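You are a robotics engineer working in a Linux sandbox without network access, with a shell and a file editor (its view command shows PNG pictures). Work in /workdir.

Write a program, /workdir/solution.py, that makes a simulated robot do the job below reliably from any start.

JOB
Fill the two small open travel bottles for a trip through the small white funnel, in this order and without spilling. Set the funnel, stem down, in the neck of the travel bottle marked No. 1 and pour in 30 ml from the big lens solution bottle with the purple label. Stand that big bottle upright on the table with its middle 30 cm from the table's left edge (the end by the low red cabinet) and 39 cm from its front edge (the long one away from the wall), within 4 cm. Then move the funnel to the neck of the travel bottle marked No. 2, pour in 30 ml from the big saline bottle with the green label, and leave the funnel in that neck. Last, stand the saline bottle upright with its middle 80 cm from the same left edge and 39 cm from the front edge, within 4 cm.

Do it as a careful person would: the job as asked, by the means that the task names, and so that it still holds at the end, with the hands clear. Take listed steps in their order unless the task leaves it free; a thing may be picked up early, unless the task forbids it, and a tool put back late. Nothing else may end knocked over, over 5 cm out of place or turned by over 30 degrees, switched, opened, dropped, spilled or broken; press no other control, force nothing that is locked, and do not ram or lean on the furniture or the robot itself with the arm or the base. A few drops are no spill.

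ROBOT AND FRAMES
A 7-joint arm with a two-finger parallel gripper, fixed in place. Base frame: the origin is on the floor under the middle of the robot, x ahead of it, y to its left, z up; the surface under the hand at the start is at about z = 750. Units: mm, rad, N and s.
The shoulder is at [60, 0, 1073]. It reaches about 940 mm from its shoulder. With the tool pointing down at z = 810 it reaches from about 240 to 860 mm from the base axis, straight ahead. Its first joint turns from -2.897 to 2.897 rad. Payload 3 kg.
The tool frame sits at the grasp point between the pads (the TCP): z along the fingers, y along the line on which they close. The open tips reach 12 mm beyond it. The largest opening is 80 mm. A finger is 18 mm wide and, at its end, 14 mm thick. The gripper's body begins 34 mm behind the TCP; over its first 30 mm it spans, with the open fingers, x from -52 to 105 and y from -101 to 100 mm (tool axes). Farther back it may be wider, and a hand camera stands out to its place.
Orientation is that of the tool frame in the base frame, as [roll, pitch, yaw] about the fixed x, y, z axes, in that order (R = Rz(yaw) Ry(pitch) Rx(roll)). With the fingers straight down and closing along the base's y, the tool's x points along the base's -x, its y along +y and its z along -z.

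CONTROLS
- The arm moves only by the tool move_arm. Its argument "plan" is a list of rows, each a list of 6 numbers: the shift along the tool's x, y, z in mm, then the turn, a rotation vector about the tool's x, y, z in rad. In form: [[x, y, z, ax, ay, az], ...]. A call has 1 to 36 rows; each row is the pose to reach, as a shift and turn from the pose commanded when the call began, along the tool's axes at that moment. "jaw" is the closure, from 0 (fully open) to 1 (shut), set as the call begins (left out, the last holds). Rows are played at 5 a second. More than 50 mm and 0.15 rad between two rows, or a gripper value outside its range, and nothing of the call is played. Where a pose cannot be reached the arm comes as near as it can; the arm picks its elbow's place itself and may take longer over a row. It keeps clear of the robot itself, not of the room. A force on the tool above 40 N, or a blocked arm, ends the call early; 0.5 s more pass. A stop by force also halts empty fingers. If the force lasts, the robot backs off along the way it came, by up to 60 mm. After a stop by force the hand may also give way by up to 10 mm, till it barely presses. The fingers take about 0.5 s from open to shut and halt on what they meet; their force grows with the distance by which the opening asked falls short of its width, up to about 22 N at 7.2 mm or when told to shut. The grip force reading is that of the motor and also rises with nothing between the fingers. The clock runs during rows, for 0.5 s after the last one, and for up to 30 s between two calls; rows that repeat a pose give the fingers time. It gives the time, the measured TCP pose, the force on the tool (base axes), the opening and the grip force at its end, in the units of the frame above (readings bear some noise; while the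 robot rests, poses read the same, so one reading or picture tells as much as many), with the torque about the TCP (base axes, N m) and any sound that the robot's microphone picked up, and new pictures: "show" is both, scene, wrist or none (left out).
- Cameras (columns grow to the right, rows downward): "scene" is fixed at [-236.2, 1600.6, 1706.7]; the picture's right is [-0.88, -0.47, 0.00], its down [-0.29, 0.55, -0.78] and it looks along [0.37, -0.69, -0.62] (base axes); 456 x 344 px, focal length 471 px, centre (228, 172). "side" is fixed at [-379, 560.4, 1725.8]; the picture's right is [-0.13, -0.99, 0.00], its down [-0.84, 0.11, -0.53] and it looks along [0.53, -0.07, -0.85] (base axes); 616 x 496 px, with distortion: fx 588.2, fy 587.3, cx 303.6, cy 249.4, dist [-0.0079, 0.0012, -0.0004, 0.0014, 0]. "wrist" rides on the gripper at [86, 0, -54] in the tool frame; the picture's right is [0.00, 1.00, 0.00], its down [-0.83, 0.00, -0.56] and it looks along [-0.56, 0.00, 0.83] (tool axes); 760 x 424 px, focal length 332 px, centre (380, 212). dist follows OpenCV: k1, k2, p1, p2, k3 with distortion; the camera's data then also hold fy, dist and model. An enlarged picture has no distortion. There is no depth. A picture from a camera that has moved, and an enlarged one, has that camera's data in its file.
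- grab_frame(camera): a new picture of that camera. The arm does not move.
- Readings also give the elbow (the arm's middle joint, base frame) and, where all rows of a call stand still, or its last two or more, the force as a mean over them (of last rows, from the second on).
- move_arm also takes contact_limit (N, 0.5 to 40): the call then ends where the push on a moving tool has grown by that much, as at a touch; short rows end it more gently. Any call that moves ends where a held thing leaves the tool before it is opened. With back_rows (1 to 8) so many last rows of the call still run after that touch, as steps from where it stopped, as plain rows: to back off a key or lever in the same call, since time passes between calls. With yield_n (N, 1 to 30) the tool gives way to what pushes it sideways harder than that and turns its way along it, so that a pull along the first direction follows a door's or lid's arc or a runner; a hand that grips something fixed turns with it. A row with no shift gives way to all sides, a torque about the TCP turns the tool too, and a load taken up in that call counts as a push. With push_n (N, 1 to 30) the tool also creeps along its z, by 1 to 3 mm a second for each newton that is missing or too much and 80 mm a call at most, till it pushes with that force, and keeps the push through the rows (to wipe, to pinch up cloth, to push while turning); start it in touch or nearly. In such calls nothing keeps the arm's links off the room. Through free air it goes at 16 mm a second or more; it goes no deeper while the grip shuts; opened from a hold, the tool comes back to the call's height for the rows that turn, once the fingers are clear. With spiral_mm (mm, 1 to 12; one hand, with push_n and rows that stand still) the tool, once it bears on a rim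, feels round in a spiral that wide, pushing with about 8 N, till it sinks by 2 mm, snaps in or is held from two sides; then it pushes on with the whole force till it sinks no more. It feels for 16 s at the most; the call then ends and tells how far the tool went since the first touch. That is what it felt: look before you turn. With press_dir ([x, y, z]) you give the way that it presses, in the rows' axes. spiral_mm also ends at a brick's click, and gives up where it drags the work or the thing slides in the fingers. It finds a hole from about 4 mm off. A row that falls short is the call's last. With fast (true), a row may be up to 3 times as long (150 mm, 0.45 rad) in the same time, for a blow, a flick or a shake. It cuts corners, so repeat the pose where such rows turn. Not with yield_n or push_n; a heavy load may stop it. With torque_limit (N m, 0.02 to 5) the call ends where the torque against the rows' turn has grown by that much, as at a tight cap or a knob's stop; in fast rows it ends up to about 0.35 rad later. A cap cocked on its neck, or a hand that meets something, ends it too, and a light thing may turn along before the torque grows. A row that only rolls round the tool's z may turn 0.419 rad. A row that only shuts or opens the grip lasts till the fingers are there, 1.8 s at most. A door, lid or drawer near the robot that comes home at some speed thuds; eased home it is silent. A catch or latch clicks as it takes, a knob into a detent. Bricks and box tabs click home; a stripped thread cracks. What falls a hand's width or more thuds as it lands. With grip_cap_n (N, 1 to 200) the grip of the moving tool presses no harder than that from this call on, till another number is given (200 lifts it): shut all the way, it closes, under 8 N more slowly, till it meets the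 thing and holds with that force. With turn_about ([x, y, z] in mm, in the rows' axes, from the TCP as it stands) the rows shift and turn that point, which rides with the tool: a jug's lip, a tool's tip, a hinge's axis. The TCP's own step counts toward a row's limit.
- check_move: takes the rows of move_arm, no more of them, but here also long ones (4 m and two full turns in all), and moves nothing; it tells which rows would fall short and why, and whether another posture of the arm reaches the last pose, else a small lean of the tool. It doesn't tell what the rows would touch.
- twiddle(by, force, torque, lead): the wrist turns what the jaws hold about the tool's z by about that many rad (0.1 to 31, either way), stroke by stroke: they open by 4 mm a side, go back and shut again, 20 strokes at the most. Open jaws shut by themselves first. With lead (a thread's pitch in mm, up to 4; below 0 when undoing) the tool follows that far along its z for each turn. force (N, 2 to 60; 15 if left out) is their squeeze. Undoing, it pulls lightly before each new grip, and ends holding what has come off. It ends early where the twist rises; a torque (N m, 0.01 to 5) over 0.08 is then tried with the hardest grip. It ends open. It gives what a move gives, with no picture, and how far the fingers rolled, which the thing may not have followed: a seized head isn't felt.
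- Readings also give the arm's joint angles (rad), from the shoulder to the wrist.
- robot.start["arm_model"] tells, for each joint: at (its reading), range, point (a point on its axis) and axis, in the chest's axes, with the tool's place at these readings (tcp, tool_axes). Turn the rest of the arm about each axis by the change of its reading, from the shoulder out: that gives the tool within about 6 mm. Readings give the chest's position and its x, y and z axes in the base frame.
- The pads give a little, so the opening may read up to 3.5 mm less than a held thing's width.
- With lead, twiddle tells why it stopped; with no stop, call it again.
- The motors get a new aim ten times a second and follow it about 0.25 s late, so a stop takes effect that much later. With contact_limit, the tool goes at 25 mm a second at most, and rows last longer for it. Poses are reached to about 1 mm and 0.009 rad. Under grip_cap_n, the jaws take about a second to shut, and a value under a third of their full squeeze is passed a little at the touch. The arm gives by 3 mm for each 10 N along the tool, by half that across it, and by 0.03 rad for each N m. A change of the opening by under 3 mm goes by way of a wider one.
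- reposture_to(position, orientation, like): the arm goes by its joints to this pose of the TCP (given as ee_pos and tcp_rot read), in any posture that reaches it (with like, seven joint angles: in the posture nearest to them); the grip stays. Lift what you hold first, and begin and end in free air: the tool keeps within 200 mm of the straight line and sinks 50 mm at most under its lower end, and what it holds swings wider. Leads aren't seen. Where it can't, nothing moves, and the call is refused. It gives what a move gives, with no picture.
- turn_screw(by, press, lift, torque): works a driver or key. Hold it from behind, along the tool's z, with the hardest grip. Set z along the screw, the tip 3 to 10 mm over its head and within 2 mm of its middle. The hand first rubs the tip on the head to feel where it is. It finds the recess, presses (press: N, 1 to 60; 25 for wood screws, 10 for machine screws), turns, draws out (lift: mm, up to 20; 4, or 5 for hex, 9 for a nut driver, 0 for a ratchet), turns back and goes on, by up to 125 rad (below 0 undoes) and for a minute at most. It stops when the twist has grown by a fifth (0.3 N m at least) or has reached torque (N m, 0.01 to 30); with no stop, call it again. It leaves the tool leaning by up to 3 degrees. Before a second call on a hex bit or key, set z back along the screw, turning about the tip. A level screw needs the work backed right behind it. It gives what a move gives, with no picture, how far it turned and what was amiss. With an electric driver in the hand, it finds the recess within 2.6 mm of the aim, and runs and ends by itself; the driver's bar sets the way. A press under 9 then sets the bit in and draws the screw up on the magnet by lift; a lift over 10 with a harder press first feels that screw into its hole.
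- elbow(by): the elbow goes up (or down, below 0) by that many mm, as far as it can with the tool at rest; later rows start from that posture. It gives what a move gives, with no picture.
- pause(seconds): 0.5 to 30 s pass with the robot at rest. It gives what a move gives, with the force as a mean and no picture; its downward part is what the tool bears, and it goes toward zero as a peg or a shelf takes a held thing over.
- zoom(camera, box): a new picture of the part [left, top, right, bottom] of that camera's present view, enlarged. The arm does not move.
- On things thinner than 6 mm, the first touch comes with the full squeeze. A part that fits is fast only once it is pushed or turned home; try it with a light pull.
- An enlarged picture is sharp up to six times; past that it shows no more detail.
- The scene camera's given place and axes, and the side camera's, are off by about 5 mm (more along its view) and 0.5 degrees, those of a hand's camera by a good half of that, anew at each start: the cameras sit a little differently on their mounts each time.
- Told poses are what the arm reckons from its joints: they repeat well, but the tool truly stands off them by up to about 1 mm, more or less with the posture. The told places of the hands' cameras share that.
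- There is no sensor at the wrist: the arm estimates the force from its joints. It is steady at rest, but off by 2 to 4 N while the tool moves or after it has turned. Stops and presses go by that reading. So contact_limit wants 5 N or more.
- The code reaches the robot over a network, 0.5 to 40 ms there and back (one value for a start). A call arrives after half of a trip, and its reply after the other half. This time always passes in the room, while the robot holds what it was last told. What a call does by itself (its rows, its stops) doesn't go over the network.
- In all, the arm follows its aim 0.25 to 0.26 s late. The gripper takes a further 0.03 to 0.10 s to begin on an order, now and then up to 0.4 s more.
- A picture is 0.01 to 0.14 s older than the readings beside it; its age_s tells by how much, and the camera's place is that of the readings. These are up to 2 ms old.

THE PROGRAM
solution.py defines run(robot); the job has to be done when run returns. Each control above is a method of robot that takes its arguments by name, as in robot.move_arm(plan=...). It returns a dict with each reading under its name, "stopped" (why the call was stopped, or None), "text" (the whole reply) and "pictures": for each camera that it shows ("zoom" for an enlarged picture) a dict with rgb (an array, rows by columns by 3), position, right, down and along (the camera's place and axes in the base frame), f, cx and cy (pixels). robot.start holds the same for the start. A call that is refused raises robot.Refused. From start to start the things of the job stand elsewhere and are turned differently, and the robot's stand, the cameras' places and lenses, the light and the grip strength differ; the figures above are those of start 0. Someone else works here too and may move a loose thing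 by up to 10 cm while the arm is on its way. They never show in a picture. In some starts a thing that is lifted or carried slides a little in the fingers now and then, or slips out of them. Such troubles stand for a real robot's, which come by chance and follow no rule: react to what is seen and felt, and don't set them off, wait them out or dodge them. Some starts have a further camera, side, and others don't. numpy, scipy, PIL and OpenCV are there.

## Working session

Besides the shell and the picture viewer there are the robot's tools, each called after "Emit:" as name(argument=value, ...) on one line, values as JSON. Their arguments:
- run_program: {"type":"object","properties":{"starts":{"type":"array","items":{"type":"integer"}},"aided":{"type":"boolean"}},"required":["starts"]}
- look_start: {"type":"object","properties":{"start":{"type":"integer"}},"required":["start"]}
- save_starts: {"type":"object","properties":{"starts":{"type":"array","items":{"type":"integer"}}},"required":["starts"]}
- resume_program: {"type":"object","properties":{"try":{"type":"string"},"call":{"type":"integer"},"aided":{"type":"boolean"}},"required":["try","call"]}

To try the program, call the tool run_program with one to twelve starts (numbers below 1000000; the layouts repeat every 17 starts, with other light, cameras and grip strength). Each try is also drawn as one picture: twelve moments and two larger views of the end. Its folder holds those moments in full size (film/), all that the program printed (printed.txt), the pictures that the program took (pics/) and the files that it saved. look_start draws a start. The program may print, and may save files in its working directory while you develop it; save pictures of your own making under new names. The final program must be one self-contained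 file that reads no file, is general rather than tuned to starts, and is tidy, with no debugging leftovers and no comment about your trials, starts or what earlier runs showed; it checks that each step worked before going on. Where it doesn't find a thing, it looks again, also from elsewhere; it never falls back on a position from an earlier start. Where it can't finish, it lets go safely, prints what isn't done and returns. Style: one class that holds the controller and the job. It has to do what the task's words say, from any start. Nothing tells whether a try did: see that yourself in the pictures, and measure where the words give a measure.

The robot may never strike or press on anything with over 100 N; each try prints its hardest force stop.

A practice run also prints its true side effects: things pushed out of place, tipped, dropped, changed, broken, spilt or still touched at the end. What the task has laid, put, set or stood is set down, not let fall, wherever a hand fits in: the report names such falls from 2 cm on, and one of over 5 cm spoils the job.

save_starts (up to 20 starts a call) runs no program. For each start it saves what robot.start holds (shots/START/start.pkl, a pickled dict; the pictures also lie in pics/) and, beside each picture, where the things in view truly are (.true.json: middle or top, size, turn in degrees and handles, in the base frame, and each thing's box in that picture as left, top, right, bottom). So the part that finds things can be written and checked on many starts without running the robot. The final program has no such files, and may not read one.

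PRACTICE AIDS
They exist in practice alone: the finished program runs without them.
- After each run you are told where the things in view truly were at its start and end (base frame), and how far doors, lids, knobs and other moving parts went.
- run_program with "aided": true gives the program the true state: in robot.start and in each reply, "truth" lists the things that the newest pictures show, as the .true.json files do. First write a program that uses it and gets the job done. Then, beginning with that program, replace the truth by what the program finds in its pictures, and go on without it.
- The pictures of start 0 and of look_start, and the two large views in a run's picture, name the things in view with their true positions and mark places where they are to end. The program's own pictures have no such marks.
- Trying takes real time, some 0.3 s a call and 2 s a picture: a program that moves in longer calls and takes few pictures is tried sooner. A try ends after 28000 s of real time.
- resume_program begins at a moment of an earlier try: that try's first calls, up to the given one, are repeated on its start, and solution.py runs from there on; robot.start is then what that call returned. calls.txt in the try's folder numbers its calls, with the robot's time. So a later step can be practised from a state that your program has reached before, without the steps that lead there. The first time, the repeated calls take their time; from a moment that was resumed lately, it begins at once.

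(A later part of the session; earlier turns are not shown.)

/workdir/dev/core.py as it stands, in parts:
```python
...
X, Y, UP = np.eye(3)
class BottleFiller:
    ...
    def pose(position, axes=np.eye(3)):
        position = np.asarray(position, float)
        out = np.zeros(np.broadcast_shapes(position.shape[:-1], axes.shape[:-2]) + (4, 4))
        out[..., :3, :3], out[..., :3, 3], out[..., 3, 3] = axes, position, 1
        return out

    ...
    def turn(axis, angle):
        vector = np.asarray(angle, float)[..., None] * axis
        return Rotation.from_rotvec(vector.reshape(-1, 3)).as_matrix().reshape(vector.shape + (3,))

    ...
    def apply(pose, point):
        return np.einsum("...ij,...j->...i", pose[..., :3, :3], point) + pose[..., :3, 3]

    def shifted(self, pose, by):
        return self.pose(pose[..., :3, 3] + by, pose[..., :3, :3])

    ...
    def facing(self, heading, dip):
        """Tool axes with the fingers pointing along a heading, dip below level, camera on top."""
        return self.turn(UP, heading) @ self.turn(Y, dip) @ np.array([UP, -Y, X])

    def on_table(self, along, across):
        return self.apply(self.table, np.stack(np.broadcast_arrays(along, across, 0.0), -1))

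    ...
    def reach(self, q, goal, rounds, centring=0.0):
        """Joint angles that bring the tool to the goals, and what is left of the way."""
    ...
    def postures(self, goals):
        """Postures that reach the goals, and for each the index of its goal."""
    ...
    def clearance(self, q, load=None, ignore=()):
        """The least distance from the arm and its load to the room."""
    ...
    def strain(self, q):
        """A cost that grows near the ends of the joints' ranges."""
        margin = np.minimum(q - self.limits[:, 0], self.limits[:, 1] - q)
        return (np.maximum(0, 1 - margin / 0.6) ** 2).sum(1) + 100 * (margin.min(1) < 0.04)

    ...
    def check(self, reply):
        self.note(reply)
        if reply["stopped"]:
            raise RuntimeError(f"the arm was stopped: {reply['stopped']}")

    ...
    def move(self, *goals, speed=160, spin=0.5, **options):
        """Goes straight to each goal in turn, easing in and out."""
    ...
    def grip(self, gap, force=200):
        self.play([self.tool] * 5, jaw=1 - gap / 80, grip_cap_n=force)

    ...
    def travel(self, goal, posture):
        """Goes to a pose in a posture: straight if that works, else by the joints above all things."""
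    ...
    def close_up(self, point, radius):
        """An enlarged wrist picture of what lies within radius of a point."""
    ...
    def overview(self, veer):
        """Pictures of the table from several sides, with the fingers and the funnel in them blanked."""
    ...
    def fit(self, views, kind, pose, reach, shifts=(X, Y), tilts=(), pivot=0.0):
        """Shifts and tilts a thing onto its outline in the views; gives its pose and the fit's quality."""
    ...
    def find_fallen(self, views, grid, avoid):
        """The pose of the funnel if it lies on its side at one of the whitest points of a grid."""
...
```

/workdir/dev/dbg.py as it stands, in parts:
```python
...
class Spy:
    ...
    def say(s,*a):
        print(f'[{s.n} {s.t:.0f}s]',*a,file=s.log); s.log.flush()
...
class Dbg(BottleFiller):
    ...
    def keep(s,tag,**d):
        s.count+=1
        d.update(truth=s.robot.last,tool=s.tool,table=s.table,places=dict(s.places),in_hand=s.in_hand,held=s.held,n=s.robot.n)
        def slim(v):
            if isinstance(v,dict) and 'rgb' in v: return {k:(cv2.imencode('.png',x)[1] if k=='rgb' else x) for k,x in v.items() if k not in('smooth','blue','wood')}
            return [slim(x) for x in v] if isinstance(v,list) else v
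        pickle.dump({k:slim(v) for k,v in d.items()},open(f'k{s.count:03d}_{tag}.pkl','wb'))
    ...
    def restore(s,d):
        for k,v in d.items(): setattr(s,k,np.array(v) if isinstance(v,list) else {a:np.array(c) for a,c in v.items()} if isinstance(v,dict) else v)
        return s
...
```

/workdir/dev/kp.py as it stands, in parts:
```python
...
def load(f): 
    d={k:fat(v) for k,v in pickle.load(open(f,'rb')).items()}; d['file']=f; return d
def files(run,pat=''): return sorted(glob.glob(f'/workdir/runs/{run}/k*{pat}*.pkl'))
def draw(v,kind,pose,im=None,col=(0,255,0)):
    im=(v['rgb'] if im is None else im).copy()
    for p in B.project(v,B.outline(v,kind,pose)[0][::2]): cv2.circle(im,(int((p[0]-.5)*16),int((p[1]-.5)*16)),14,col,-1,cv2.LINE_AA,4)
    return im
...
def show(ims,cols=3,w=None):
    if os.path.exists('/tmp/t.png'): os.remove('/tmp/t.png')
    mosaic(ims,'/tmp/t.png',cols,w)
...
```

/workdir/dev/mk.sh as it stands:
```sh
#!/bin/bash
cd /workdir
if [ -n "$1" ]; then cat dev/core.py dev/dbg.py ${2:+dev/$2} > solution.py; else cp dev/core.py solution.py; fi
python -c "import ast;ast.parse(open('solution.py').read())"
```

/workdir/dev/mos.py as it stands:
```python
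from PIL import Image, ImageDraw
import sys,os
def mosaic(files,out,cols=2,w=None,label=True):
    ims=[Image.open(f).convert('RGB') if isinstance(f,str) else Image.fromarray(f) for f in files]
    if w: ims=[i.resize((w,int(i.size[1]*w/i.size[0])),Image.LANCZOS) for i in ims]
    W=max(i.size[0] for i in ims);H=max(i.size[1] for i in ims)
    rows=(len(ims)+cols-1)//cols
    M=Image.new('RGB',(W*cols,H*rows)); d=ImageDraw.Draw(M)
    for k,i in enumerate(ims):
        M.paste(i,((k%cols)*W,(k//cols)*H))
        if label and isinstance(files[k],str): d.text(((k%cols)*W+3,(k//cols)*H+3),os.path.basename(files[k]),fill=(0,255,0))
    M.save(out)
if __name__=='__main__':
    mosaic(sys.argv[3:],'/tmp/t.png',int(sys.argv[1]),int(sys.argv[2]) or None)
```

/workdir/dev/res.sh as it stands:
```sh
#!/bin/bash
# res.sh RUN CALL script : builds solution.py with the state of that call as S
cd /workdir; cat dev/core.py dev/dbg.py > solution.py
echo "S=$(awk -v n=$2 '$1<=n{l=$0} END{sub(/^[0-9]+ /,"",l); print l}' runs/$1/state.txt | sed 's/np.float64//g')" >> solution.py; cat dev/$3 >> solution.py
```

```bash
cd /workdir; cat dev/dbg.py; cat dev/ed.py dev/kp.py; cat dev/x_cap.py dev/x_feel.py dev/x_moved.py; cat dev/t_fall.py
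```

```text
import time, pickle, traceback
np.set_printoptions(precision=1, suppress=True, linewidth=200)
STATE=('table','mount','places','held','in_hand','edges_seen','full','filled','taken_from')
class Spy:
    def __init__(s, robot):
        s._r=robot; s.start=robot.start; s.Refused=robot.Refused; s.truth={}; s.n=0; s.t=0; s.log=open('log.txt','w'); s.last=[]; s.eat(robot.start,'start')
    def say(s,*a):
        print(f'[{s.n} {s.t:.0f}s]',*a,file=s.log); s.log.flush()
    def eat(s,r,name):
        s.t=r.get('time_s',s.t)
        if r.get('stopped'): s.say('STOP',name,r['stopped'],r.get('force'),r.get('finger_gap'))
        if 'pictures' in r and r['pictures'] and r.get('truth'):
            s.last=r['truth']
            for t in r['truth']:
                if 'centre' not in t or 'cap' in t['name'] or 'lid' in t['name']: continue
                k=t['name']+(str(t.get('yaw')) if 0 else '')
                L=s.truth.setdefault(k,[]); c=np.array(t['centre'])
                if not any(np.linalg.norm(c-o)<3 for o in L):
                    L.append(c)
                    if s.n>0 and not s.carrying(k): s.say('  truth',k,c,'yaw',t.get('yaw'),'tilt',t.get('tilt'))
    owner=None
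    def carrying(s,k): return s.owner is not None and s.owner.held is not None and k.endswith(s.owner.held)
    def near(s,name,p):
        L=[t for t in s.last if 'centre' in t and t['name'].startswith(name)]
        return min(L,key=lambda t:np.linalg.norm((t['centre']-p)[:2])) if L else None
    def __getattr__(s,name):
        f=getattr(s._r,name)
        def g(**k):
            try: r=f(**k)
            except s.Refused as e: s.say('REFUSED',name,e,str(k)[:300]); raise
            s.n+=1; s.eat(r,name); return r
        return g
class Dbg(BottleFiller):
    NAMES={'big':('lens sol','saline'),'small':'travel','funnel':'small funnel','near funnel':'small funnel','mouth':'travel'}; HALF={'near funnel':28,'mouth':-39.5,'big':78.5,'small':40,'funnel':28}
    count=0
    def keep(s,tag,**d):
        s.count+=1
        d.update(truth=s.robot.last,tool=s.tool,table=s.table,places=dict(s.places),in_hand=s.in_hand,held=s.held,n=s.robot.n)
        def slim(v):
            if isinstance(v,dict) and 'rgb' in v: return {k:(cv2.imencode('.png',x)[1] if k=='rgb' else x) for k,x in v.items() if k not in('smooth','blue','wood')}
            return [slim(x) for x in v] if isinstance(v,list) else v
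        pickle.dump({k:slim(v) for k,v in d.items()},open(f'k{s.count:03d}_{tag}.pkl','wb'))
    def fit(s,views,kind,pose,reach,*a,**k):
        out,q=super().fit(views,kind,pose,reach,*a,**k)
        if s.quiet is not None: s.quiet.append(q); return out,q
        c=s.apply(out,s.HALF[kind]*UP); t=s.robot.near(s.NAMES[kind],c)
        s.robot.say('fit',kind,len(views),'q %.2f'%q,'moved',out[:3,3]-pose[:3,3],'tilt %.1f'%np.degrees(np.arccos(min(1,out[2,2]))),'| err',None if t is None else c-t['centre'],t and t.get('tilt'))
        if len(views)==1: s.keep('fit_'+kind.split()[-1],view=views[0],before=pose,after=out,q=q)
        return out,q
    quiet=None
    def see_held(s,*e):
        h=s.in_hand; s.quiet=Q=[]
        try: v=super().see_held(*e)
        finally: s.quiet=None
        kind=s.KINDS[s.held]; out=s.carried(); c=s.apply(out,s.HALF[kind]*UP); t=s.robot.near(s.NAMES[kind],c); H=s.in_hand
        s.robot.say('held',kind,'q',' '.join('%.0f'%(100*q) for q in Q),'grip',H[:3,3],'swing %.1f'%np.degrees(H[2 if kind=='big' else 0,2]),'d %.1f'%s.span(h,H)[0],'tilt %.1f'%np.degrees(np.arccos(min(1,out[2,2]))),'| err',None if t is None else c-t['centre'],t and t.get('tilt'))
        s.keep('fit_'+kind,view=v,before=s.tool@h,after=out,q=max(Q)); return v
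    def calibrate(s,views):
        v=super().calibrate(views); s.robot.say('mount',s.mount[:3],np.degrees(s.mount[3:])*10,'z %.1f'%s.table[2,3]); s.keep('over',views=v); return v
    def fit_edges(s,views):
        ok=super().fit_edges(views); tb=[t for t in s.robot.start.get('truth',[]) if t['name']=='table']
        if tb:
            T=s.pose(tb[0]['top'],s.turn(UP,np.radians(tb[0]['yaw'])))@s.pose((-470,-450,0))
            s.robot.say('edges',ok,[s.apply(np.linalg.inv(T),s.on_table(u,390))-(u,390,0) for u in(300,800)])
        return ok
    def purple_over_green(s,v,p):
        r=super().purple_over_green(v,p); r and s.robot.say('purple %.3f'%r,p); return r
    def one_over_two(s,v,p):
        r=super().one_over_two(v,p); s.robot.say('digit %.2f'%r,p); return r
    def reposture(s,q,splits=3):
        q0=s.q; super().reposture(q,splits)
        if np.abs(s.q-q).max()>.1: s.robot.say('reposture',splits,'dq %.2f'%np.abs(s.q-q).max(),q0,q,s.q)
    def best(s,cost,count,what):
        s.robot.say('best',what,len(cost),'feasible',(cost<100).sum(),'min %.2f'%cost.min()); return super().best(cost,count,what)
    def note(s,reply):
        super().note(reply)
        if s.table is not None:
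            with open('state.txt','a') as f: print(s.robot.n,repr({k:(v.tolist() if isinstance(v,np.ndarray) else {a:np.asarray(c).tolist() for a,c in v.items()} if isinstance(v,dict) else v) for k,v in vars(s).items() if k in STATE}),file=f)
    def restore(s,d):
        for k,v in d.items(): setattr(s,k,np.array(v) if isinstance(v,list) else {a:np.array(c) for a,c in v.items()} if isinstance(v,dict) else v)
        return s
    def level(s,*a):
        r=super().level(*a); s.robot.say('level %.2f q %.2f'%r,'-> %.1f'%(s.volume(r[0]) if a[2]>20 else (r[0]-1)*.835)); s.keep('level',view=a[0],pose=a[1],bore=a[2],r=r); return r
    def pour(s,way,volume,amount,offset):
        s.robot.say('pour',np.degrees(way[:2]),way[2],'vol %.1f amount %.1f offset %.2f'%(volume,amount,np.degrees(offset)))
        r=super().pour(way,volume,amount,offset); s.keep('pour',record=r,volume=volume,way=way); s.robot.say('  rec',' '.join('%.1f:%.1f'%(t-r[0][0],np.degrees(a)) for t,a in r[3:8]),'model %.1f'%s.outflow(volume,r,offset)); return r
    def enter_mouth(s,m):
        r=super().enter_mouth(m); s.robot.say('ENTER',r,(s.tool@s.in_hand)[:3,3]-m); return r
    def setback(s,t):
        s.robot.say('SETBACK',traceback.format_exc(limit=-3)); super().setback(t)
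    def find_things(s,views):
        if s.places: s.keep('over',views=views)
        r=super().find_things(views); s.robot.say('FOUND',r,{k[:4]+k[-1]:s.apply(np.linalg.inv(s.table),v).round().tolist() for k,v in s.places.items()}); return r
    def filling(s,small,given):
        r=super().filling(small,given); s.robot.say('FILL %.1f given %.1f'%(r,given)); return r
    def grip(s,gap,force=200):
        super().grip(gap,force); s.robot.say('grip',gap,s.reply['finger_gap'],s.reply['grasp_force'],'at',s.tool[:3,3],s.reply['force'])
def run(robot):
    spy=Spy(robot); t=time.process_time()
    s=spy.owner=Dbg(spy)
    try: s.work(); print('filled',np.array(list(s.filled.values())))
    except Exception: spy.say(traceback.format_exc()); print(traceback.format_exc().splitlines()[-1])
    spy.say('end cpu %.0f'%(time.process_time()-t))
import re
def sub(name,new,f='/workdir/dev/core.py'):
    """replace method `name` (with its decorator) by new text"""
    s=open(f).read()
    m=re.search(r'(    @staticmethod\n)?    def '+name+r'\(.*?(?=\n    @staticmethod|\n    def |\n    # ---|\n\ndef run)',s,re.S)
    assert m,name
    open(f,'w').write(s[:m.start()]+new.strip('\n')+('\n' if new.strip() else '')+s[m.end()+(0 if new.strip() else 1):])
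def rep(a,b,f='/workdir/dev/core.py'):
    s=open(f).read(); assert s.count(a)==1,(s.count(a),a); open(f,'w').write(s.replace(a,b))
import pickle,glob,cv2,numpy as np,sys,os
from core import *
from mos import mosaic
np.set_printoptions(precision=2,suppress=True,linewidth=200)
class R:
    def grab_frame(s,camera): return s.start
_r=R(); _r.start=pickle.load(open('/workdir/shots/0/start.pkl','rb')); B=BottleFiller(_r)
def fat(v):
    if isinstance(v,dict) and 'rgb' in v: return B.develop(dict(v,rgb=cv2.imdecode(v['rgb'],1)))
    return [fat(x) for x in v] if isinstance(v,list) else v
def load(f): 
    d={k:fat(v) for k,v in pickle.load(open(f,'rb')).items()}; d['file']=f; return d
def files(run,pat=''): return sorted(glob.glob(f'/workdir/runs/{run}/k*{pat}*.pkl'))
def draw(v,kind,pose,im=None,col=(0,255,0)):
    im=(v['rgb'] if im is None else im).copy()
    for p in B.project(v,B.outline(v,kind,pose)[0][::2]): cv2.circle(im,(int((p[0]-.5)*16),int((p[1]-.5)*16)),14,col,-1,cv2.LINE_AA,4)
    return im
def dots(v,P,im=None,col=(0,255,0)):
    im=(v['rgb'] if im is None else im).copy()
    for p in B.project(v,P).reshape(-1,2):
        if np.isfinite(p).all(): cv2.circle(im,(int((p[0]-.5)*16),int((p[1]-.5)*16)),14,col,-1,cv2.LINE_AA,4)
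    return im
def show(ims,cols=3,w=None):
    if os.path.exists('/tmp/t.png'): os.remove('/tmp/t.png')
    mosaic(ims,'/tmp/t.png',cols,w)
def unroll(view,pose,radius,low,high,dl=.1,amax=70,da=1,key='smooth'):
    levels, angles = np.arange(high,low,-dl), np.radians(np.arange(-amax,amax+.01,da)); axis = pose[:3, 2]
    aside = B.unit(np.cross(axis, pose[:3, 3] - view["position"]))
    ring = radius * (np.cos(angles)[:, None] * np.cross(aside, axis) + np.sin(angles)[:, None] * aside)
    points = pose[:3, 3] + ring + (levels[:, None, None] - ring[:, 2:] / axis[2]) * axis
    return np.nan_to_num(B.lookup(view[key], B.project(view, points)))

def run(robot):
    spy=Spy(robot); s=spy.owner=Dbg(spy); s.restore(S); s.held=None; s.grip(80)
    V=s.overview(0); grid=s.on_table(np.arange(100,1130,4),np.arange(20,515,4)[:,None])
    F=s.find_fallen(V,grid,[(p,48) for n,p in s.places.items() if s.KINDS[n]=='big'])
    h=np.arctan2(F[1,2],F[0,2])
    for tips,force in ((40,4),(37,4),(37,200),(34,4)):
        top=s.apply(F,53.5*UP)+(0,0,0); c=top.copy(); c[2]=s.table[2,3]+tips+12
        c-=(tips-23)*np.tan(np.pi/2-s.LYING)*np.array([np.cos(h),np.sin(h),0])
        G=s.pose(c,s.facing(np.array([h,h+np.pi]),np.pi/2)); H=s.shifted(G,60*UP)
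        q,i=s.postures(H); k=(s.strain(q)+.1*np.abs(q-s.q).sum(1)+100*(s.clearance(q)<10)).argmin(); s.travel(H[i[k]],q[k])
        F2,qq=s.fit([s.close_up(s.apply(F,35*UP),50)],'near funnel',F,6,(X,Y),(UP,),42)
        G=F2@np.linalg.inv(F)@G[i[k]]; F=F2; h=np.arctan2(F[1,2],F[0,2])
        s.grip(56); s.move(G,speed=40); s.keep('watch',view=s.snap())
        s.grip(0,force=4); s.grip(0,force=force); g=s.reply['finger_gap']; s.keep('watch',view=s.snap())
        try: s.move(s.shifted(G,12*UP),speed=20)
        except RuntimeError as e: spy.say('ERR',e)
        s.check(spy.pause(seconds=2.)); s.keep('watch',view=s.snap())
        print(tips,force,'gap',g,s.reply['finger_gap'],[(t['centre'],t['tilt']) for t in spy.last if 'funnel' in t['name']])
        if s.reply['finger_gap']>20: s.move(G,speed=20)
        s.grip(60); s.move(s.shifted(G,60*UP),speed=60)
        F,qq=s.fit([s.close_up(s.apply(F,35*UP),60)],'funnel',F,14,(X,Y),(UP,),42); h=np.arctan2(F[1,2],F[0,2])

def run(robot):
    spy=Spy(robot); s=spy.owner=Dbg(spy).restore(S)
    s.work(); print('filled',np.array(list(s.filled.values())))

class Moved(Dbg):
    """pretends that things were moved: shifts the believed place once before each kind of step"""
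    def fake(s,tag,names):
        if tag in s.done: return
        s.done.add(tag)
        for _ in range(200):
            a=s.rng.uniform(0,6.283); d=s.rng.uniform(30,100)*np.array([np.cos(a),np.sin(a),0]); p=s.places[names[0]]+d
            loc=s.apply(np.linalg.inv(s.table),p)
            if loc[1]>100 and all(np.linalg.norm((p-o)[:2])>85 for n,o in s.places.items() if n not in names): break
        else: return
        s.robot.say('FAKE',tag,names,d)
        for n in names: s.places[n]=s.places[n]+d
    def take_funnel(s): s.fake('f%d'%len(s.full),s.under_funnel()); super().take_funnel()
    def put_funnel(s,b): s.fake('p'+b,[b]); super().put_funnel(b)
    def take_bottle(s,b,g): s.fake('b'+b,[b]); super().take_bottle(b,g)
    def gauge(s,way):
        if s.held in s.full: s.fake('g'+s.held,s.under_funnel()); way=way
        return super().gauge(way)
def run(robot):
    spy=Spy(robot); t=time.process_time()
    s=spy.owner=Moved(spy); s.done=set(); s.rng=np.random.default_rng(int(robot.start['pictures']['wrist']['rgb'].sum())%1000)
    try: s.work(); print('filled',np.array(list(s.filled.values())))
    except Exception: spy.say(traceback.format_exc()); print(traceback.format_exc().splitlines()[-1])
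    spy.say('end cpu %.0f'%(time.process_time()-t))
from kp import *
rng=np.random.default_rng(1)
def lying(place,heading):
    axes=B.turn(UP,heading)@B.turn(Y,1.21); return B.pose(place+19.6*UP-42*axes[:,2],axes)
flips=[np.diag([1.,-1,-1]),np.diag([-1.,1,-1])]
def rim(F): return [F@B.pose(52*UP,B.turn(Y,-s)@f) @B.pose(-4*UP) for s in np.radians((28,40,55,70)) for f in flips]
def stem(F):
    return [B.pose(B.apply(F,10*UP),(F[:3,:3]@B.turn(Y,-s)@f))@B.pose(-6*UP) for s in np.radians((70,85,105)) for f in flips]
def wall(F):
    out=[]
    for phi in (0,.35,-.35):
        n=B.turn(UP,phi)@-X; p=B.apply(F,47*UP+22*n); y=F[:3,:3]@(np.cos(.63)*n-np.sin(.63)*UP)
        for s in (1,-1):
            x=B.unit(np.cross(UP,s*y)); z=np.cross(x,s*y)
            if z[2]>0: x,z=-x,-z
            out.append(B.pose(p,np.c_[x,s*y,z])@B.pose(-6*UP))
    return out
def gap(T,opening):
    H=B.HAND.copy(); H[:6,1]-=np.sign(H[:6,1])*(80-opening)/2
    best=1e9
    for back in (0,25,50):
        c=B.apply(T@B.pose(-back*UP),H[:,:3]); r=H[:,3]; g=[(c[:,2]-r-B.table[2,3])[6:].min()-5]
        for name,place in B.places.items():
            for R,h in B.BULK[B.KINDS[name]]:
                g.append((np.hypot(np.maximum(np.hypot(*(c-place)[:,:2].T)-R,0),np.maximum(c[:,2]-place[2]-h,0))-r).min())
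        best=min(best,min(g))
    return best
def ok(Ts,opening):
    Ts=[T for T in Ts if gap(T,opening)>3]
    if not Ts: return False
    q,i=B.postures(np.array(Ts)); return bool(len(q)) and B.strain(q).min()<3
if __name__=='__main__':
  res=[]
  for run in sorted(glob.glob('/workdir/runs/024_*')):
    d=pickle.load(open(files(os.path.basename(run),'fit_funnel')[-1],'rb')); d=[x for x in (pickle.load(open(f,'rb')) for f in files(os.path.basename(run),'fit_funnel')[:6]) if len(x['places'])>=5][0]
    B.table=d['table']; B.places={k:v for k,v in d['places'].items() if k!='funnel'}; P=B.places
    n=0
    while n<14:
        a,b=((P['cup'],P['travel bottle No. 1']),(P['travel bottle No. 1'],P['travel bottle No. 2']))[n%2]
        p=a+rng.random()*(b-a)+np.r_[rng.normal(0,45,2),0]; F=lying(p,rng.uniform(0,6.28))
        if any(np.linalg.norm((B.apply(F,z*UP)-o)[:2])<r+B.BULK[B.KINDS[k]][0][0] for k,o in P.items() for z,r in((5,5),(25,6),(45,21))): continue
        n+=1; res.append((ok(rim(F),66),ok(wall(F),26),ok(stem(F),28)))
  r=np.array(res); print(r.mean(0),'rim|wall',(r[:,0]|r[:,1]).mean(),'rim|stem',(r[:,0]|r[:,2]).mean(),'wall|stem',(r[:,1]|r[:,2]).mean(),'all',r.any(1).mean())
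```

```bash
cd /workdir; dev/mk.sh; wc -l solution.py; ls runs | tail -5; df -h /workdir | tail -1
```

```text
1305 solution.py
025_start54
025_start55
025_start56
025_start57
026_start57
/dev/vda        252G  9.7G   72G  12% /
```

Emit:
run_program(starts=[100,101,102])

```text
start 100: the program ran to its end; ended at 546 s after 274 calls; force stops 0; side effects: none; picture: runs/027_start100/film.png
truly, at the start (base frame, mm): small funnel middle [431.0, -148.0, 782.0], turned -135.0 degrees; travel bottle middle [672.0, -139.0, 790.0], turned 149.0 degrees; lens solution bottle middle [756.0, -26.0, 828.0], turned 157.0 degrees; table top [704.0, -308.0, 750.0], turned -135.0 degrees; travel bottle middle [515.0, -312.0, 790.0], turned 69.0 degrees; saline bottle middle [387.0, -347.0, 828.0], turned -176.0 degrees
truly, at the end (base frame, mm): small funnel middle [516.0, -312.0, 836.0], turned -105.0 degrees; travel bottle middle [672.0, -140.0, 790.0], turned 149.0 degrees; lens solution bottle middle [782.0, -144.0, 828.0], turned 142.0 degrees; table top [704.0, -308.0, 750.0], turned -135.0 degrees; travel bottle middle [516.0, -312.0, 790.0], turned 68.0 degrees; saline bottle middle [431.0, -495.0, 828.0], turned 126.0 degrees; dosing cup middle [431.0, -148.0, 771.0], turned -135.0 degrees; travel bottle cap middle [708.0, -552.0, 761.0], turned -135.0 degrees
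truly, parts that move: lens solution bottle flip lid turns from 0 (shut) to 150 (open) degrees: -0 at the start, -0 to -0 on the way, -0 at the end; saline bottle flip lid turns from 0 (shut) to 150 (open) degrees: -0 at the start, -0 to -0 on the way, -0 at the end

start 101: the program ran to its end; ended at 458 s after 241 calls; force stops 0; side effects: none; picture: runs/027_start101/film.png
truly, at the start (base frame, mm): small funnel middle [410.0, 200.0, 782.0], turned -90.0 degrees; travel bottle middle [531.0, 172.0, 790.0], turned -103.0 degrees; lens solution bottle middle [541.0, 361.0, 828.0], turned 140.0 degrees; table top [715.0, 280.0, 750.0], turned -90.0 degrees; travel bottle middle [531.0, 38.0, 790.0], turned -83.0 degrees; saline bottle middle [501.0, -143.0, 828.0], turned 95.0 degrees
truly, at the end (base frame, mm): small funnel middle [531.0, 38.0, 833.0], turned -112.0 degrees; travel bottle middle [531.0, 172.0, 790.0], turned -104.0 degrees; lens solution bottle middle [657.0, 452.0, 828.0], turned -178.0 degrees; table top [715.0, 280.0, 750.0], turned -90.0 degrees; travel bottle middle [531.0, 38.0, 790.0], turned -82.0 degrees; saline bottle middle [656.0, -47.0, 828.0], turned 84.0 degrees; dosing cup middle [410.0, 200.0, 771.0], turned -90.0 degrees; travel bottle cap middle [850.0, 79.0, 761.0], turned -90.0 degrees; lens solution bottle flip lid middle [850.0, 219.0, 771.0], turned to -0.0 degrees (shut 0.0, open 150.0); lens solution bottle cap middle [850.0, 219.0, 759.0], turned -90.0 degrees; travel bottle cap middle [850.0, -1.0, 761.0], turned -90.0 degrees; saline bottle flip lid middle [850.0, 299.0, 771.0], turned to -0.0 degrees (shut 0.0, open 150.0)
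truly, parts that move: lens solution bottle flip lid turns from 0 (shut) to 150 (open) degrees: -0 at the start, -0 to -0 on the way, -0 at the end; saline bottle flip lid turns from 0 (shut) to 150 (open) degrees: -0 at the start, -0 to -0 on the way, -0 at the end

start 102: the program ran to its end; ended at 591 s after 296 calls; force stops 0; side effects: none; picture: runs/027_start102/film.png
truly, at the start (base frame, mm): small funnel middle [184.0, 467.0, 782.0], turned -45.0 degrees; travel bottle middle [277.0, 598.0, 790.0], turned 99.0 degrees; lens solution bottle middle [188.0, 655.0, 828.0], turned 118.0 degrees; table top [343.0, 739.0, 750.0], turned -45.0 degrees; travel bottle middle [328.0, 519.0, 790.0], turned 16.0 degrees; saline bottle middle [487.0, 279.0, 828.0], turned 48.0 degrees
truly, at the end (base frame, mm): small funnel middle [328.0, 519.0, 837.0], turned -144.0 degrees; travel bottle middle [277.0, 598.0, 790.0], turned 99.0 degrees; lens solution bottle middle [179.0, 818.0, 828.0], turned 139.0 degrees; table top [343.0, 739.0, 750.0], turned -45.0 degrees; travel bottle middle [328.0, 519.0, 790.0], turned 16.0 degrees; saline bottle middle [534.0, 466.0, 828.0], turned 25.0 degrees; dosing cup middle [184.0, 467.0, 771.0], turned -45.0 degrees; travel bottle cap middle [578.0, 695.0, 761.0], turned -45.0 degrees; lens solution bottle flip lid middle [478.0, 794.0, 771.0], turned to -0.0 degrees (shut 0.0, open 150.0); lens solution bottle cap middle [479.0, 794.0, 759.0], turned -45.0 degrees; travel bottle cap middle [634.0, 639.0, 761.0], turned -45.0 degrees; saline bottle flip lid middle [422.0, 850.0, 771.0], turned to -0.0 degrees (shut 0.0, open 150.0)
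truly, parts that move: lens solution bottle flip lid turns from 0 (shut) to 150 (open) degrees: -0 at the start, -0 to -0 on the way, -0 at the end; saline bottle flip lid turns from 0 (shut) to 150 (open) degrees: -0 at the start, -0 to -0 on the way, -0 at the end
```

```bash
cd /workdir; cmp solution.py dev/core.py && echo same; for s in 100 101 102; do echo == $s; cat runs/027_start$s/printed.txt; ls runs/027_start$s; done
```

```text
same
== 100
calls.txt
film
film.png
pics
printed.txt
solution.py
== 101
calls.txt
film
film.png
pics
printed.txt
solution.py
== 102
calls.txt
film
film.png
pics
printed.txt
solution.py
```

View /workdir/runs/027_start100/film.png

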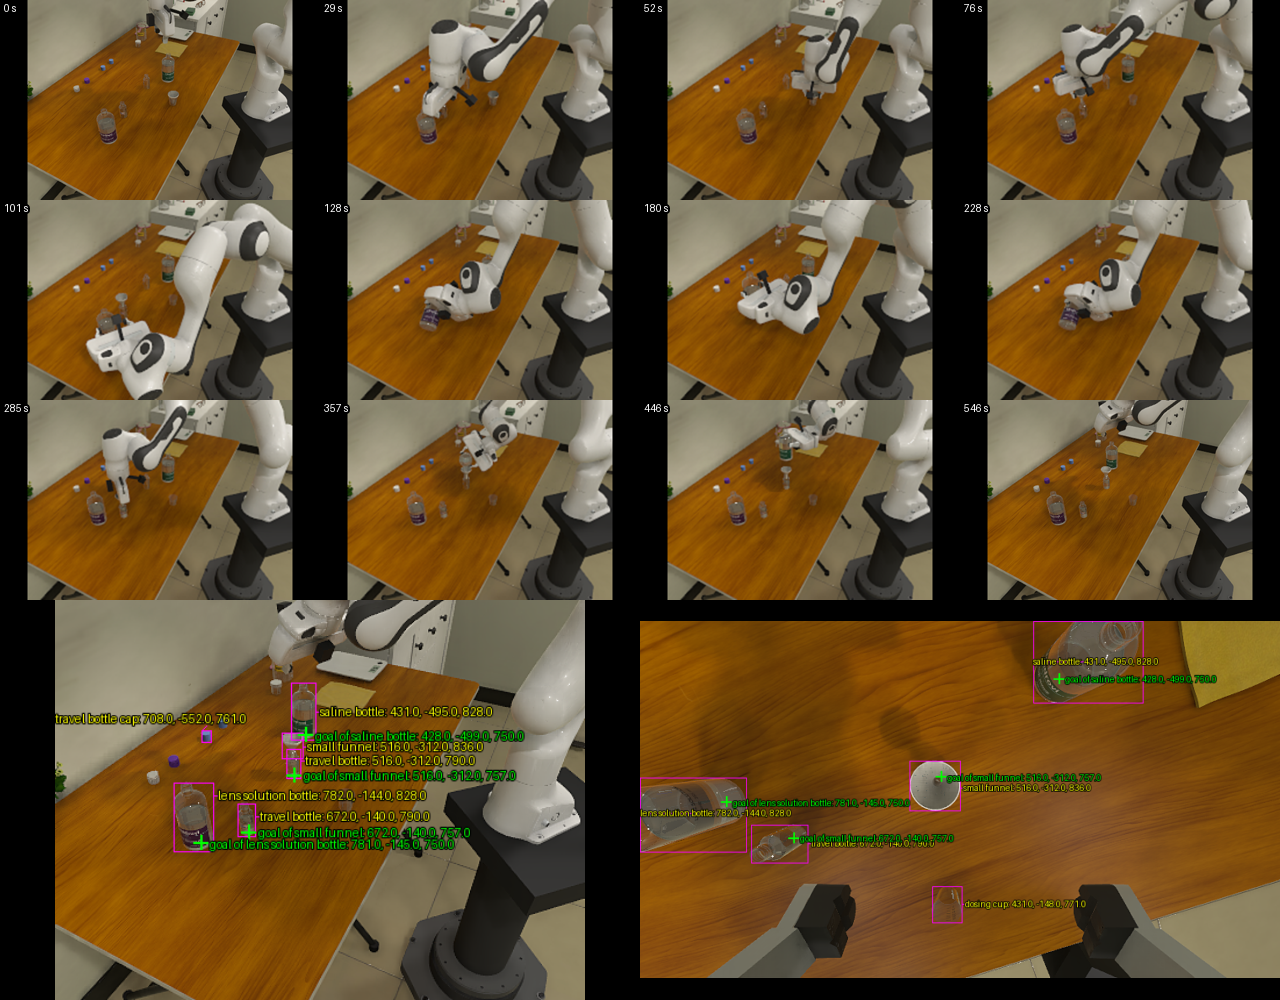

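```bash
cd /workdir; cat > dev/x_wall.py <<'E'

def run(robot):
    spy=Spy(robot); s=spy.owner=Dbg(spy); s.restore(S); s.held=None; s.grip(80)
    V=s.overview(0); grid=s.on_table(np.arange(100,1130,4),np.arange(20,515,4)[:,None])
    F=s.find_fallen(V,grid,[(p,48) for n,p in s.places.items() if s.KINDS[n]=='big'])
    def grasps(F,tips,lean):
        h=np.arctan2(F[1,2],F[0,2]); d=np.array([np.cos(h),np.sin(h),0])
        c=s.apply(F,53*UP-25*X); c=c-2*d; c[2]=s.table[2,3]+tips
        A=s.turn(np.cross(UP,d),lean)@s.facing(np.array([h+np.pi/2,h-np.pi/2]),np.pi/2)
        return s.pose(c,A)@s.pose(-12*UP)
    for tips,lean in ((37,0),(34,0),(31,0)):
        G=grasps(F,tips,lean); H=s.shifted(G,60*UP)
        q,i=s.postures(H); k=(s.strain(q)+.1*np.abs(q-s.q).sum(1)+100*(s.clearance(q)<10)).argmin(); s.travel(H[i[k]],q[k])
        F,qq=s.fit([s.close_up(s.apply(F,35*UP),50)],'near funnel',F,6,(X,Y),(UP,),42)
        G=grasps(F,tips,lean)[i[k]]
        qq,_=s.reach(s.q[None],G,8); print('clear',s.clearance(qq))
        s.grip(30); s.move(G,speed=40); s.keep('watch',view=s.close_up(s.apply(F,35*UP),60))
        s.grip(0,force=4); g=s.reply['finger_gap']; s.keep('watch',view=s.close_up(s.apply(F,35*UP),60))
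        try: s.move(s.shifted(G,40*UP),speed=20)
        except RuntimeError as e: spy.say('ERR',e)
        s.grip(0)
        s.check(spy.pause(seconds=2.)); s.keep('watch',view=s.close_up(s.apply(s.tool,25*UP),60))
        print(tips,lean,'gap',g,s.reply['finger_gap'],[(t['centre'],t['tilt']) for t in spy.last if 'funnel' in t['name']])
        if any(t['centre'][2]>785 for t in spy.last if 'funnel' in t['name']): break
        s.grip(40); s.move(s.shifted(G,60*UP),speed=60)
        F,qq=s.fit([s.close_up(s.apply(F,35*UP),60)],'funnel',F,14,(X,Y),(UP,),42)
E
dev/res.sh 025_start57 69 x_wall.py
```

```text
(no output)
```

Emit:
resume_program(try="025_start57", call=69, aided=true)

```text
start 57: the program ran to its end; ended at 173 s after 27 calls; force stops 0; side effects: funnel is still touched; picture: runs/028_start57/film.png
truly, at the start (base frame, mm): small funnel middle [219.0, 431.0, 782.0], turned -45.0 degrees; travel bottle middle [354.0, 480.0, 790.0], turned 123.0 degrees; lens solution bottle middle [177.0, 639.0, 828.0], turned -126.0 degrees; table top [378.0, 704.0, 750.0], turned -45.0 degrees; travel bottle middle [467.0, 363.0, 790.0], turned 30.0 degrees; saline bottle middle [588.0, 197.0, 828.0], turned 64.0 degrees
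truly, at the end (base frame, mm): small funnel middle [412.0, 528.0, 802.0], turned -79.0 degrees; travel bottle middle [354.0, 480.0, 790.0], turned 123.0 degrees; lens solution bottle middle [177.0, 639.0, 828.0], turned -126.0 degrees; table top [378.0, 704.0, 750.0], turned -45.0 degrees; travel bottle middle [467.0, 363.0, 790.0], turned 30.0 degrees; saline bottle middle [588.0, 197.0, 828.0], turned 64.0 degrees; travel bottle cap middle [578.0, 663.0, 761.0], turned -45.0 degrees; dosing cup middle [219.0, 431.0, 771.0], turned -45.0 degrees; lens solution bottle flip lid middle [478.0, 762.0, 771.0], turned to -0.0 degrees (shut 0.0, open 150.0); travel bottle cap middle [634.0, 606.0, 761.0], turned -45.0 degrees; lens solution bottle cap middle [479.0, 762.0, 759.0], turned -45.0 degrees; saline bottle flip lid middle [422.0, 818.0, 771.0], turned to -0.0 degrees (shut 0.0, open 150.0); saline bottle cap middle [422.0, 818.0, 759.0], turned -45.0 degrees; lens case cap middle [790.0, 401.0, 783.0], turned -45.0 degrees; microfibre cloth middle [732.0, 248.0, 753.0], its own corners [[611.0, 243.0, 753.0], [733.0, 130.0, 753.0], [848.0, 251.0, 753.0], [726.0, 364.0, 753.0]], 100% lying open
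truly, parts that move: lens solution bottle flip lid turns from 0 (shut) to 150 (open) degrees: -0 at the start, -0 to -0 on the way, -0 at the end; saline bottle flip lid turns from 0 (shut) to 150 (open) degrees: -0 at the start, -0 to -0 on the way, -0 at the end
clear [-11.1]
37 0 gap 12.2 5.0 [([412.0, 528.0, 802.0], 28)]
```

```bash
cd /workdir; dev/py <<'E'
from kp import *
fs=files('028_start57','watch'); ims=[load(f)['view']['rgb'] for f in fs]
d=load(files('028_start57','fit_funnel')[-1]); ims.insert(0,draw(d['view'],'near funnel',d['after']))
show(ims,2,600)
for f in fs:
    d=load(f); print([t for t in d['truth'] if 'funnel' in t['name']], d['tool'][:3,3], d['tool'][:3,1])
E
tail -12 runs/028_start57/log.txt
```

```text
[{'name': 'small funnel', 'centre': [404.0, 547.0, 765.0], 'size': [51.0, 51.0, 56.0], 'yaw': -99.0, 'tilt': 70, 'foot_top_z': [725.0, 804.0]}] [410.89 536.05 797.76] [ 0.48 -0.88  0.  ]
[{'name': 'small funnel', 'centre': [403.0, 547.0, 765.0], 'size': [51.0, 51.0, 56.0], 'yaw': -98.0, 'tilt': 69, 'foot_top_z': [725.0, 805.0]}] [410.89 536.12 798.51] [ 0.47 -0.88  0.  ]
[{'name': 'small funnel', 'centre': [412.0, 528.0, 802.0], 'size': [51.0, 51.0, 56.0], 'yaw': -79.0, 'tilt': 28, 'foot_top_z': [762.0, 842.0]}] [409.43 534.59 837.46] [ 0.47 -0.88  0.01]
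[16 151s] fit funnel 6 q 0.11 moved [-9.5  9.2  0. ] tilt 69.3 | err [ 365.  -286.8   -1.3] 70
[16 151s] fit funnel 6 q 0.11 moved [-8.4 -0.6  0. ] tilt 69.3 | err [ 376.1 -288.3   -1.3] 70
[16 151s] fit funnel 6 q 0.13 moved [ 2.2 15.9  0. ] tilt 69.3 | err [ 386.4 -270.5   -1.3] 70
[16 151s] fit funnel 6 q 0.16 moved [ 5.3 15.3  0. ] tilt 69.3 | err [ 390.2 -264.1   -1.3] 70
[16 151s] fit funnel 6 q 0.17 moved [18.1  5.3  0. ] tilt 69.3 | err [ 389.6 -264.2   -1.3] 70
[16 151s] fit funnel 6 q 0.08 moved [-2.8 -1.9  0. ] tilt 69.3 | err [ 366.9 -271.7   -1.3] 70
[16 151s] fit funnel 6 q 0.12 moved [ -4.6 -19.9   0. ] tilt 69.3 | err [ 360.1 -286.    -1.3] 70
[18 157s] fit near funnel 1 q 0.72 moved [ 1.3 -0.2  0. ] tilt 69.3 | err [ 0.  -0.6 -1.3] 70
[19 159s] grip 30 30.2 0.1 at [408.9 535.6 858.4] [2.0, 4.5, -0.7]
[22 165s] grip 0 12.2 2.9 at [410.6 536.1 798.6] [5.1, 3.5, 1.6]
[25 171s] grip 0 5.0 30.6 at [409.3 534.6 838. ] [4.4, 4.2, -0.6]
[27 173s]   truth small funnel [412. 528. 802.] yaw -79.0 tilt 28
```

View /tmp/t.png

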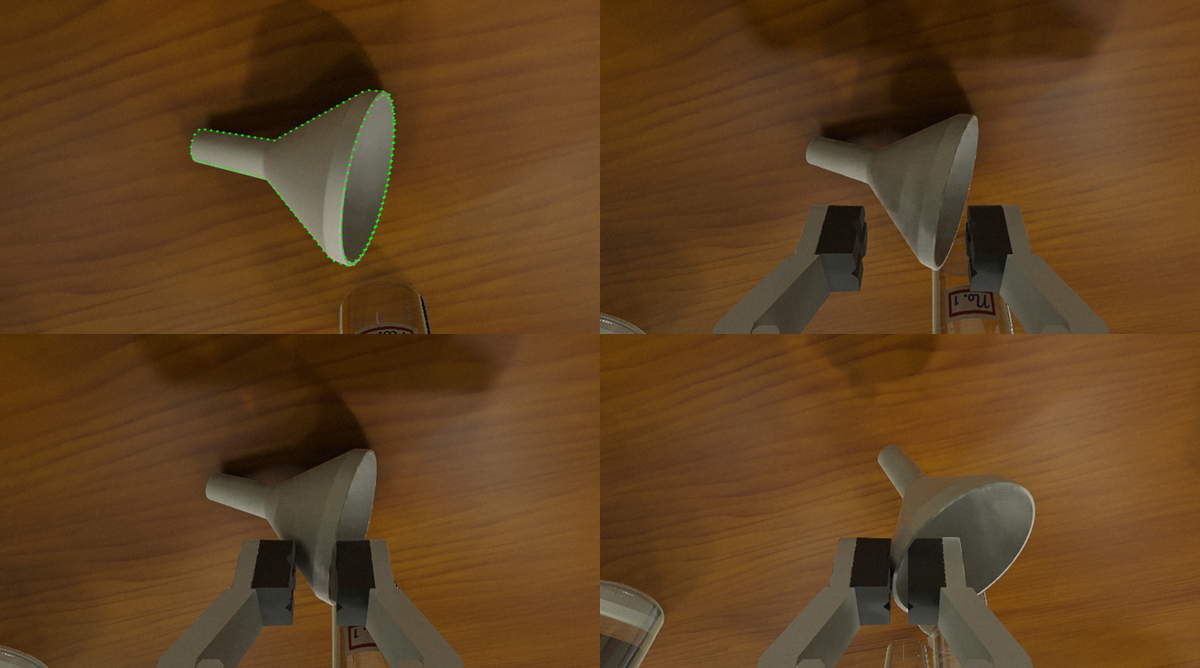

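```bash
cd /workdir; cp dev/core.py dev/core_v5.py
dev/py <<'E'
from kp import *
d0=load(files('028_start57','fit_funnel')[-1]); F=d0['after']
d=load(files('028_start57','watch')[-1]); B.table=d['table']; v=d['view']
g0=load(files('028_start57','watch')[0])['tool']
pivot=np.array([-24.3,0,52])
for side in (np.pi/2,-np.pi/2):
    grip=B.pose(3*UP,B.turn(UP,side)@B.turn(Y,np.pi+0.49))@B.pose(-pivot)
    G=F@B.pose(pivot,B.turn(Y,-0.72))@B.pose(-pivot)@np.linalg.inv(grip)
    print(side,G[:3,3],G[:3,1],G[:3,2],'used',g0[:3,3],g0[:3,1])
    if G[:3,1]@g0[:3,1]>0: H=grip
ims=[draw(v,'funnel',d['tool']@H)]
for kind in('funnel','near funnel'):
    best=[]
    for swing in (0,.1,-.1,.2,-.2):
        p=d['tool']@B.pose(np.zeros(3),B.turn(Y,swing))@H; T=d['tool'][:3,:3]
        p,q=B.fit([v],kind,p,9,(T[:,0],T[:,2],T[:,1]),(T[:,1],np.cross(T[:,1],p[:3,2])),50)
        print(kind,swing,'%.2f'%q,B.apply(p,28*UP),np.degrees(np.arccos(p[2,2])),(np.linalg.inv(d['tool'])@p)[:3,2],B.apply(np.linalg.inv(d['tool'])@p,pivot)); best.append((q,p))
    ims.append(draw(v,kind,max(best,key=lambda e:e[0])[1]))
show(ims,2,600)
E
```

```text
1.5707963267948966 [410.62 534.2  797.95] [-0.47  0.88  0.  ] [-0.  0. -1.] used [410.89 536.05 797.76] [ 0.48 -0.88  0.  ]
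-1.5707963267948966 [410.62 534.2  797.95] [ 0.47 -0.88 -0.  ] [-0.  0. -1.] used [410.89 536.05 797.76] [ 0.48 -0.88  0.  ]
funnel 0 0.67 [412.32 527.24 801.44] 27.872062217595538 [ 0.04  0.47 -0.88] [ 0.29 -2.48  3.47]
funnel 0.1 0.67 [412.37 527.26 801.49] 27.869875121586503 [ 0.04  0.47 -0.88] [ 0.36 -2.47  3.42]
funnel -0.1 0.67 [412.34 527.25 801.46] 27.81131639574418 [ 0.04  0.47 -0.88] [ 0.31 -2.51  3.46]
funnel 0.2 0.67 [412.34 527.26 801.46] 27.886271978699522 [ 0.04  0.47 -0.88] [ 0.41 -2.48  3.45]
funnel -0.2 0.67 [412.34 527.25 801.46] 27.8273822251773 [ 0.04  0.47 -0.88] [ 0.3  -2.51  3.45]
near funnel 0 0.63 [412.17 527.18 801.31] 27.864359206056125 [ 0.03  0.47 -0.88] [ 0.08 -2.5   3.6 ]
near funnel 0.1 0.63 [412.21 527.2  801.33] 27.844185083611894 [ 0.03  0.47 -0.88] [ 0.16 -2.52  3.58]
near funnel -0.1 0.45 [408.64 522.88 796.77] 27.72761338784295 [ 0.07  0.47 -0.88] [-3.81 -0.63  8.28]
near funnel 0.2 0.62 [412.14 527.15 801.26] 27.855382316814996 [ 0.03  0.47 -0.88] [ 0.3  -2.5   3.66]
near funnel -0.2 0.45 [408.54 522.82 796.65] 27.706061210413772 [ 0.07  0.46 -0.88] [-3.92 -0.64  8.41]
```

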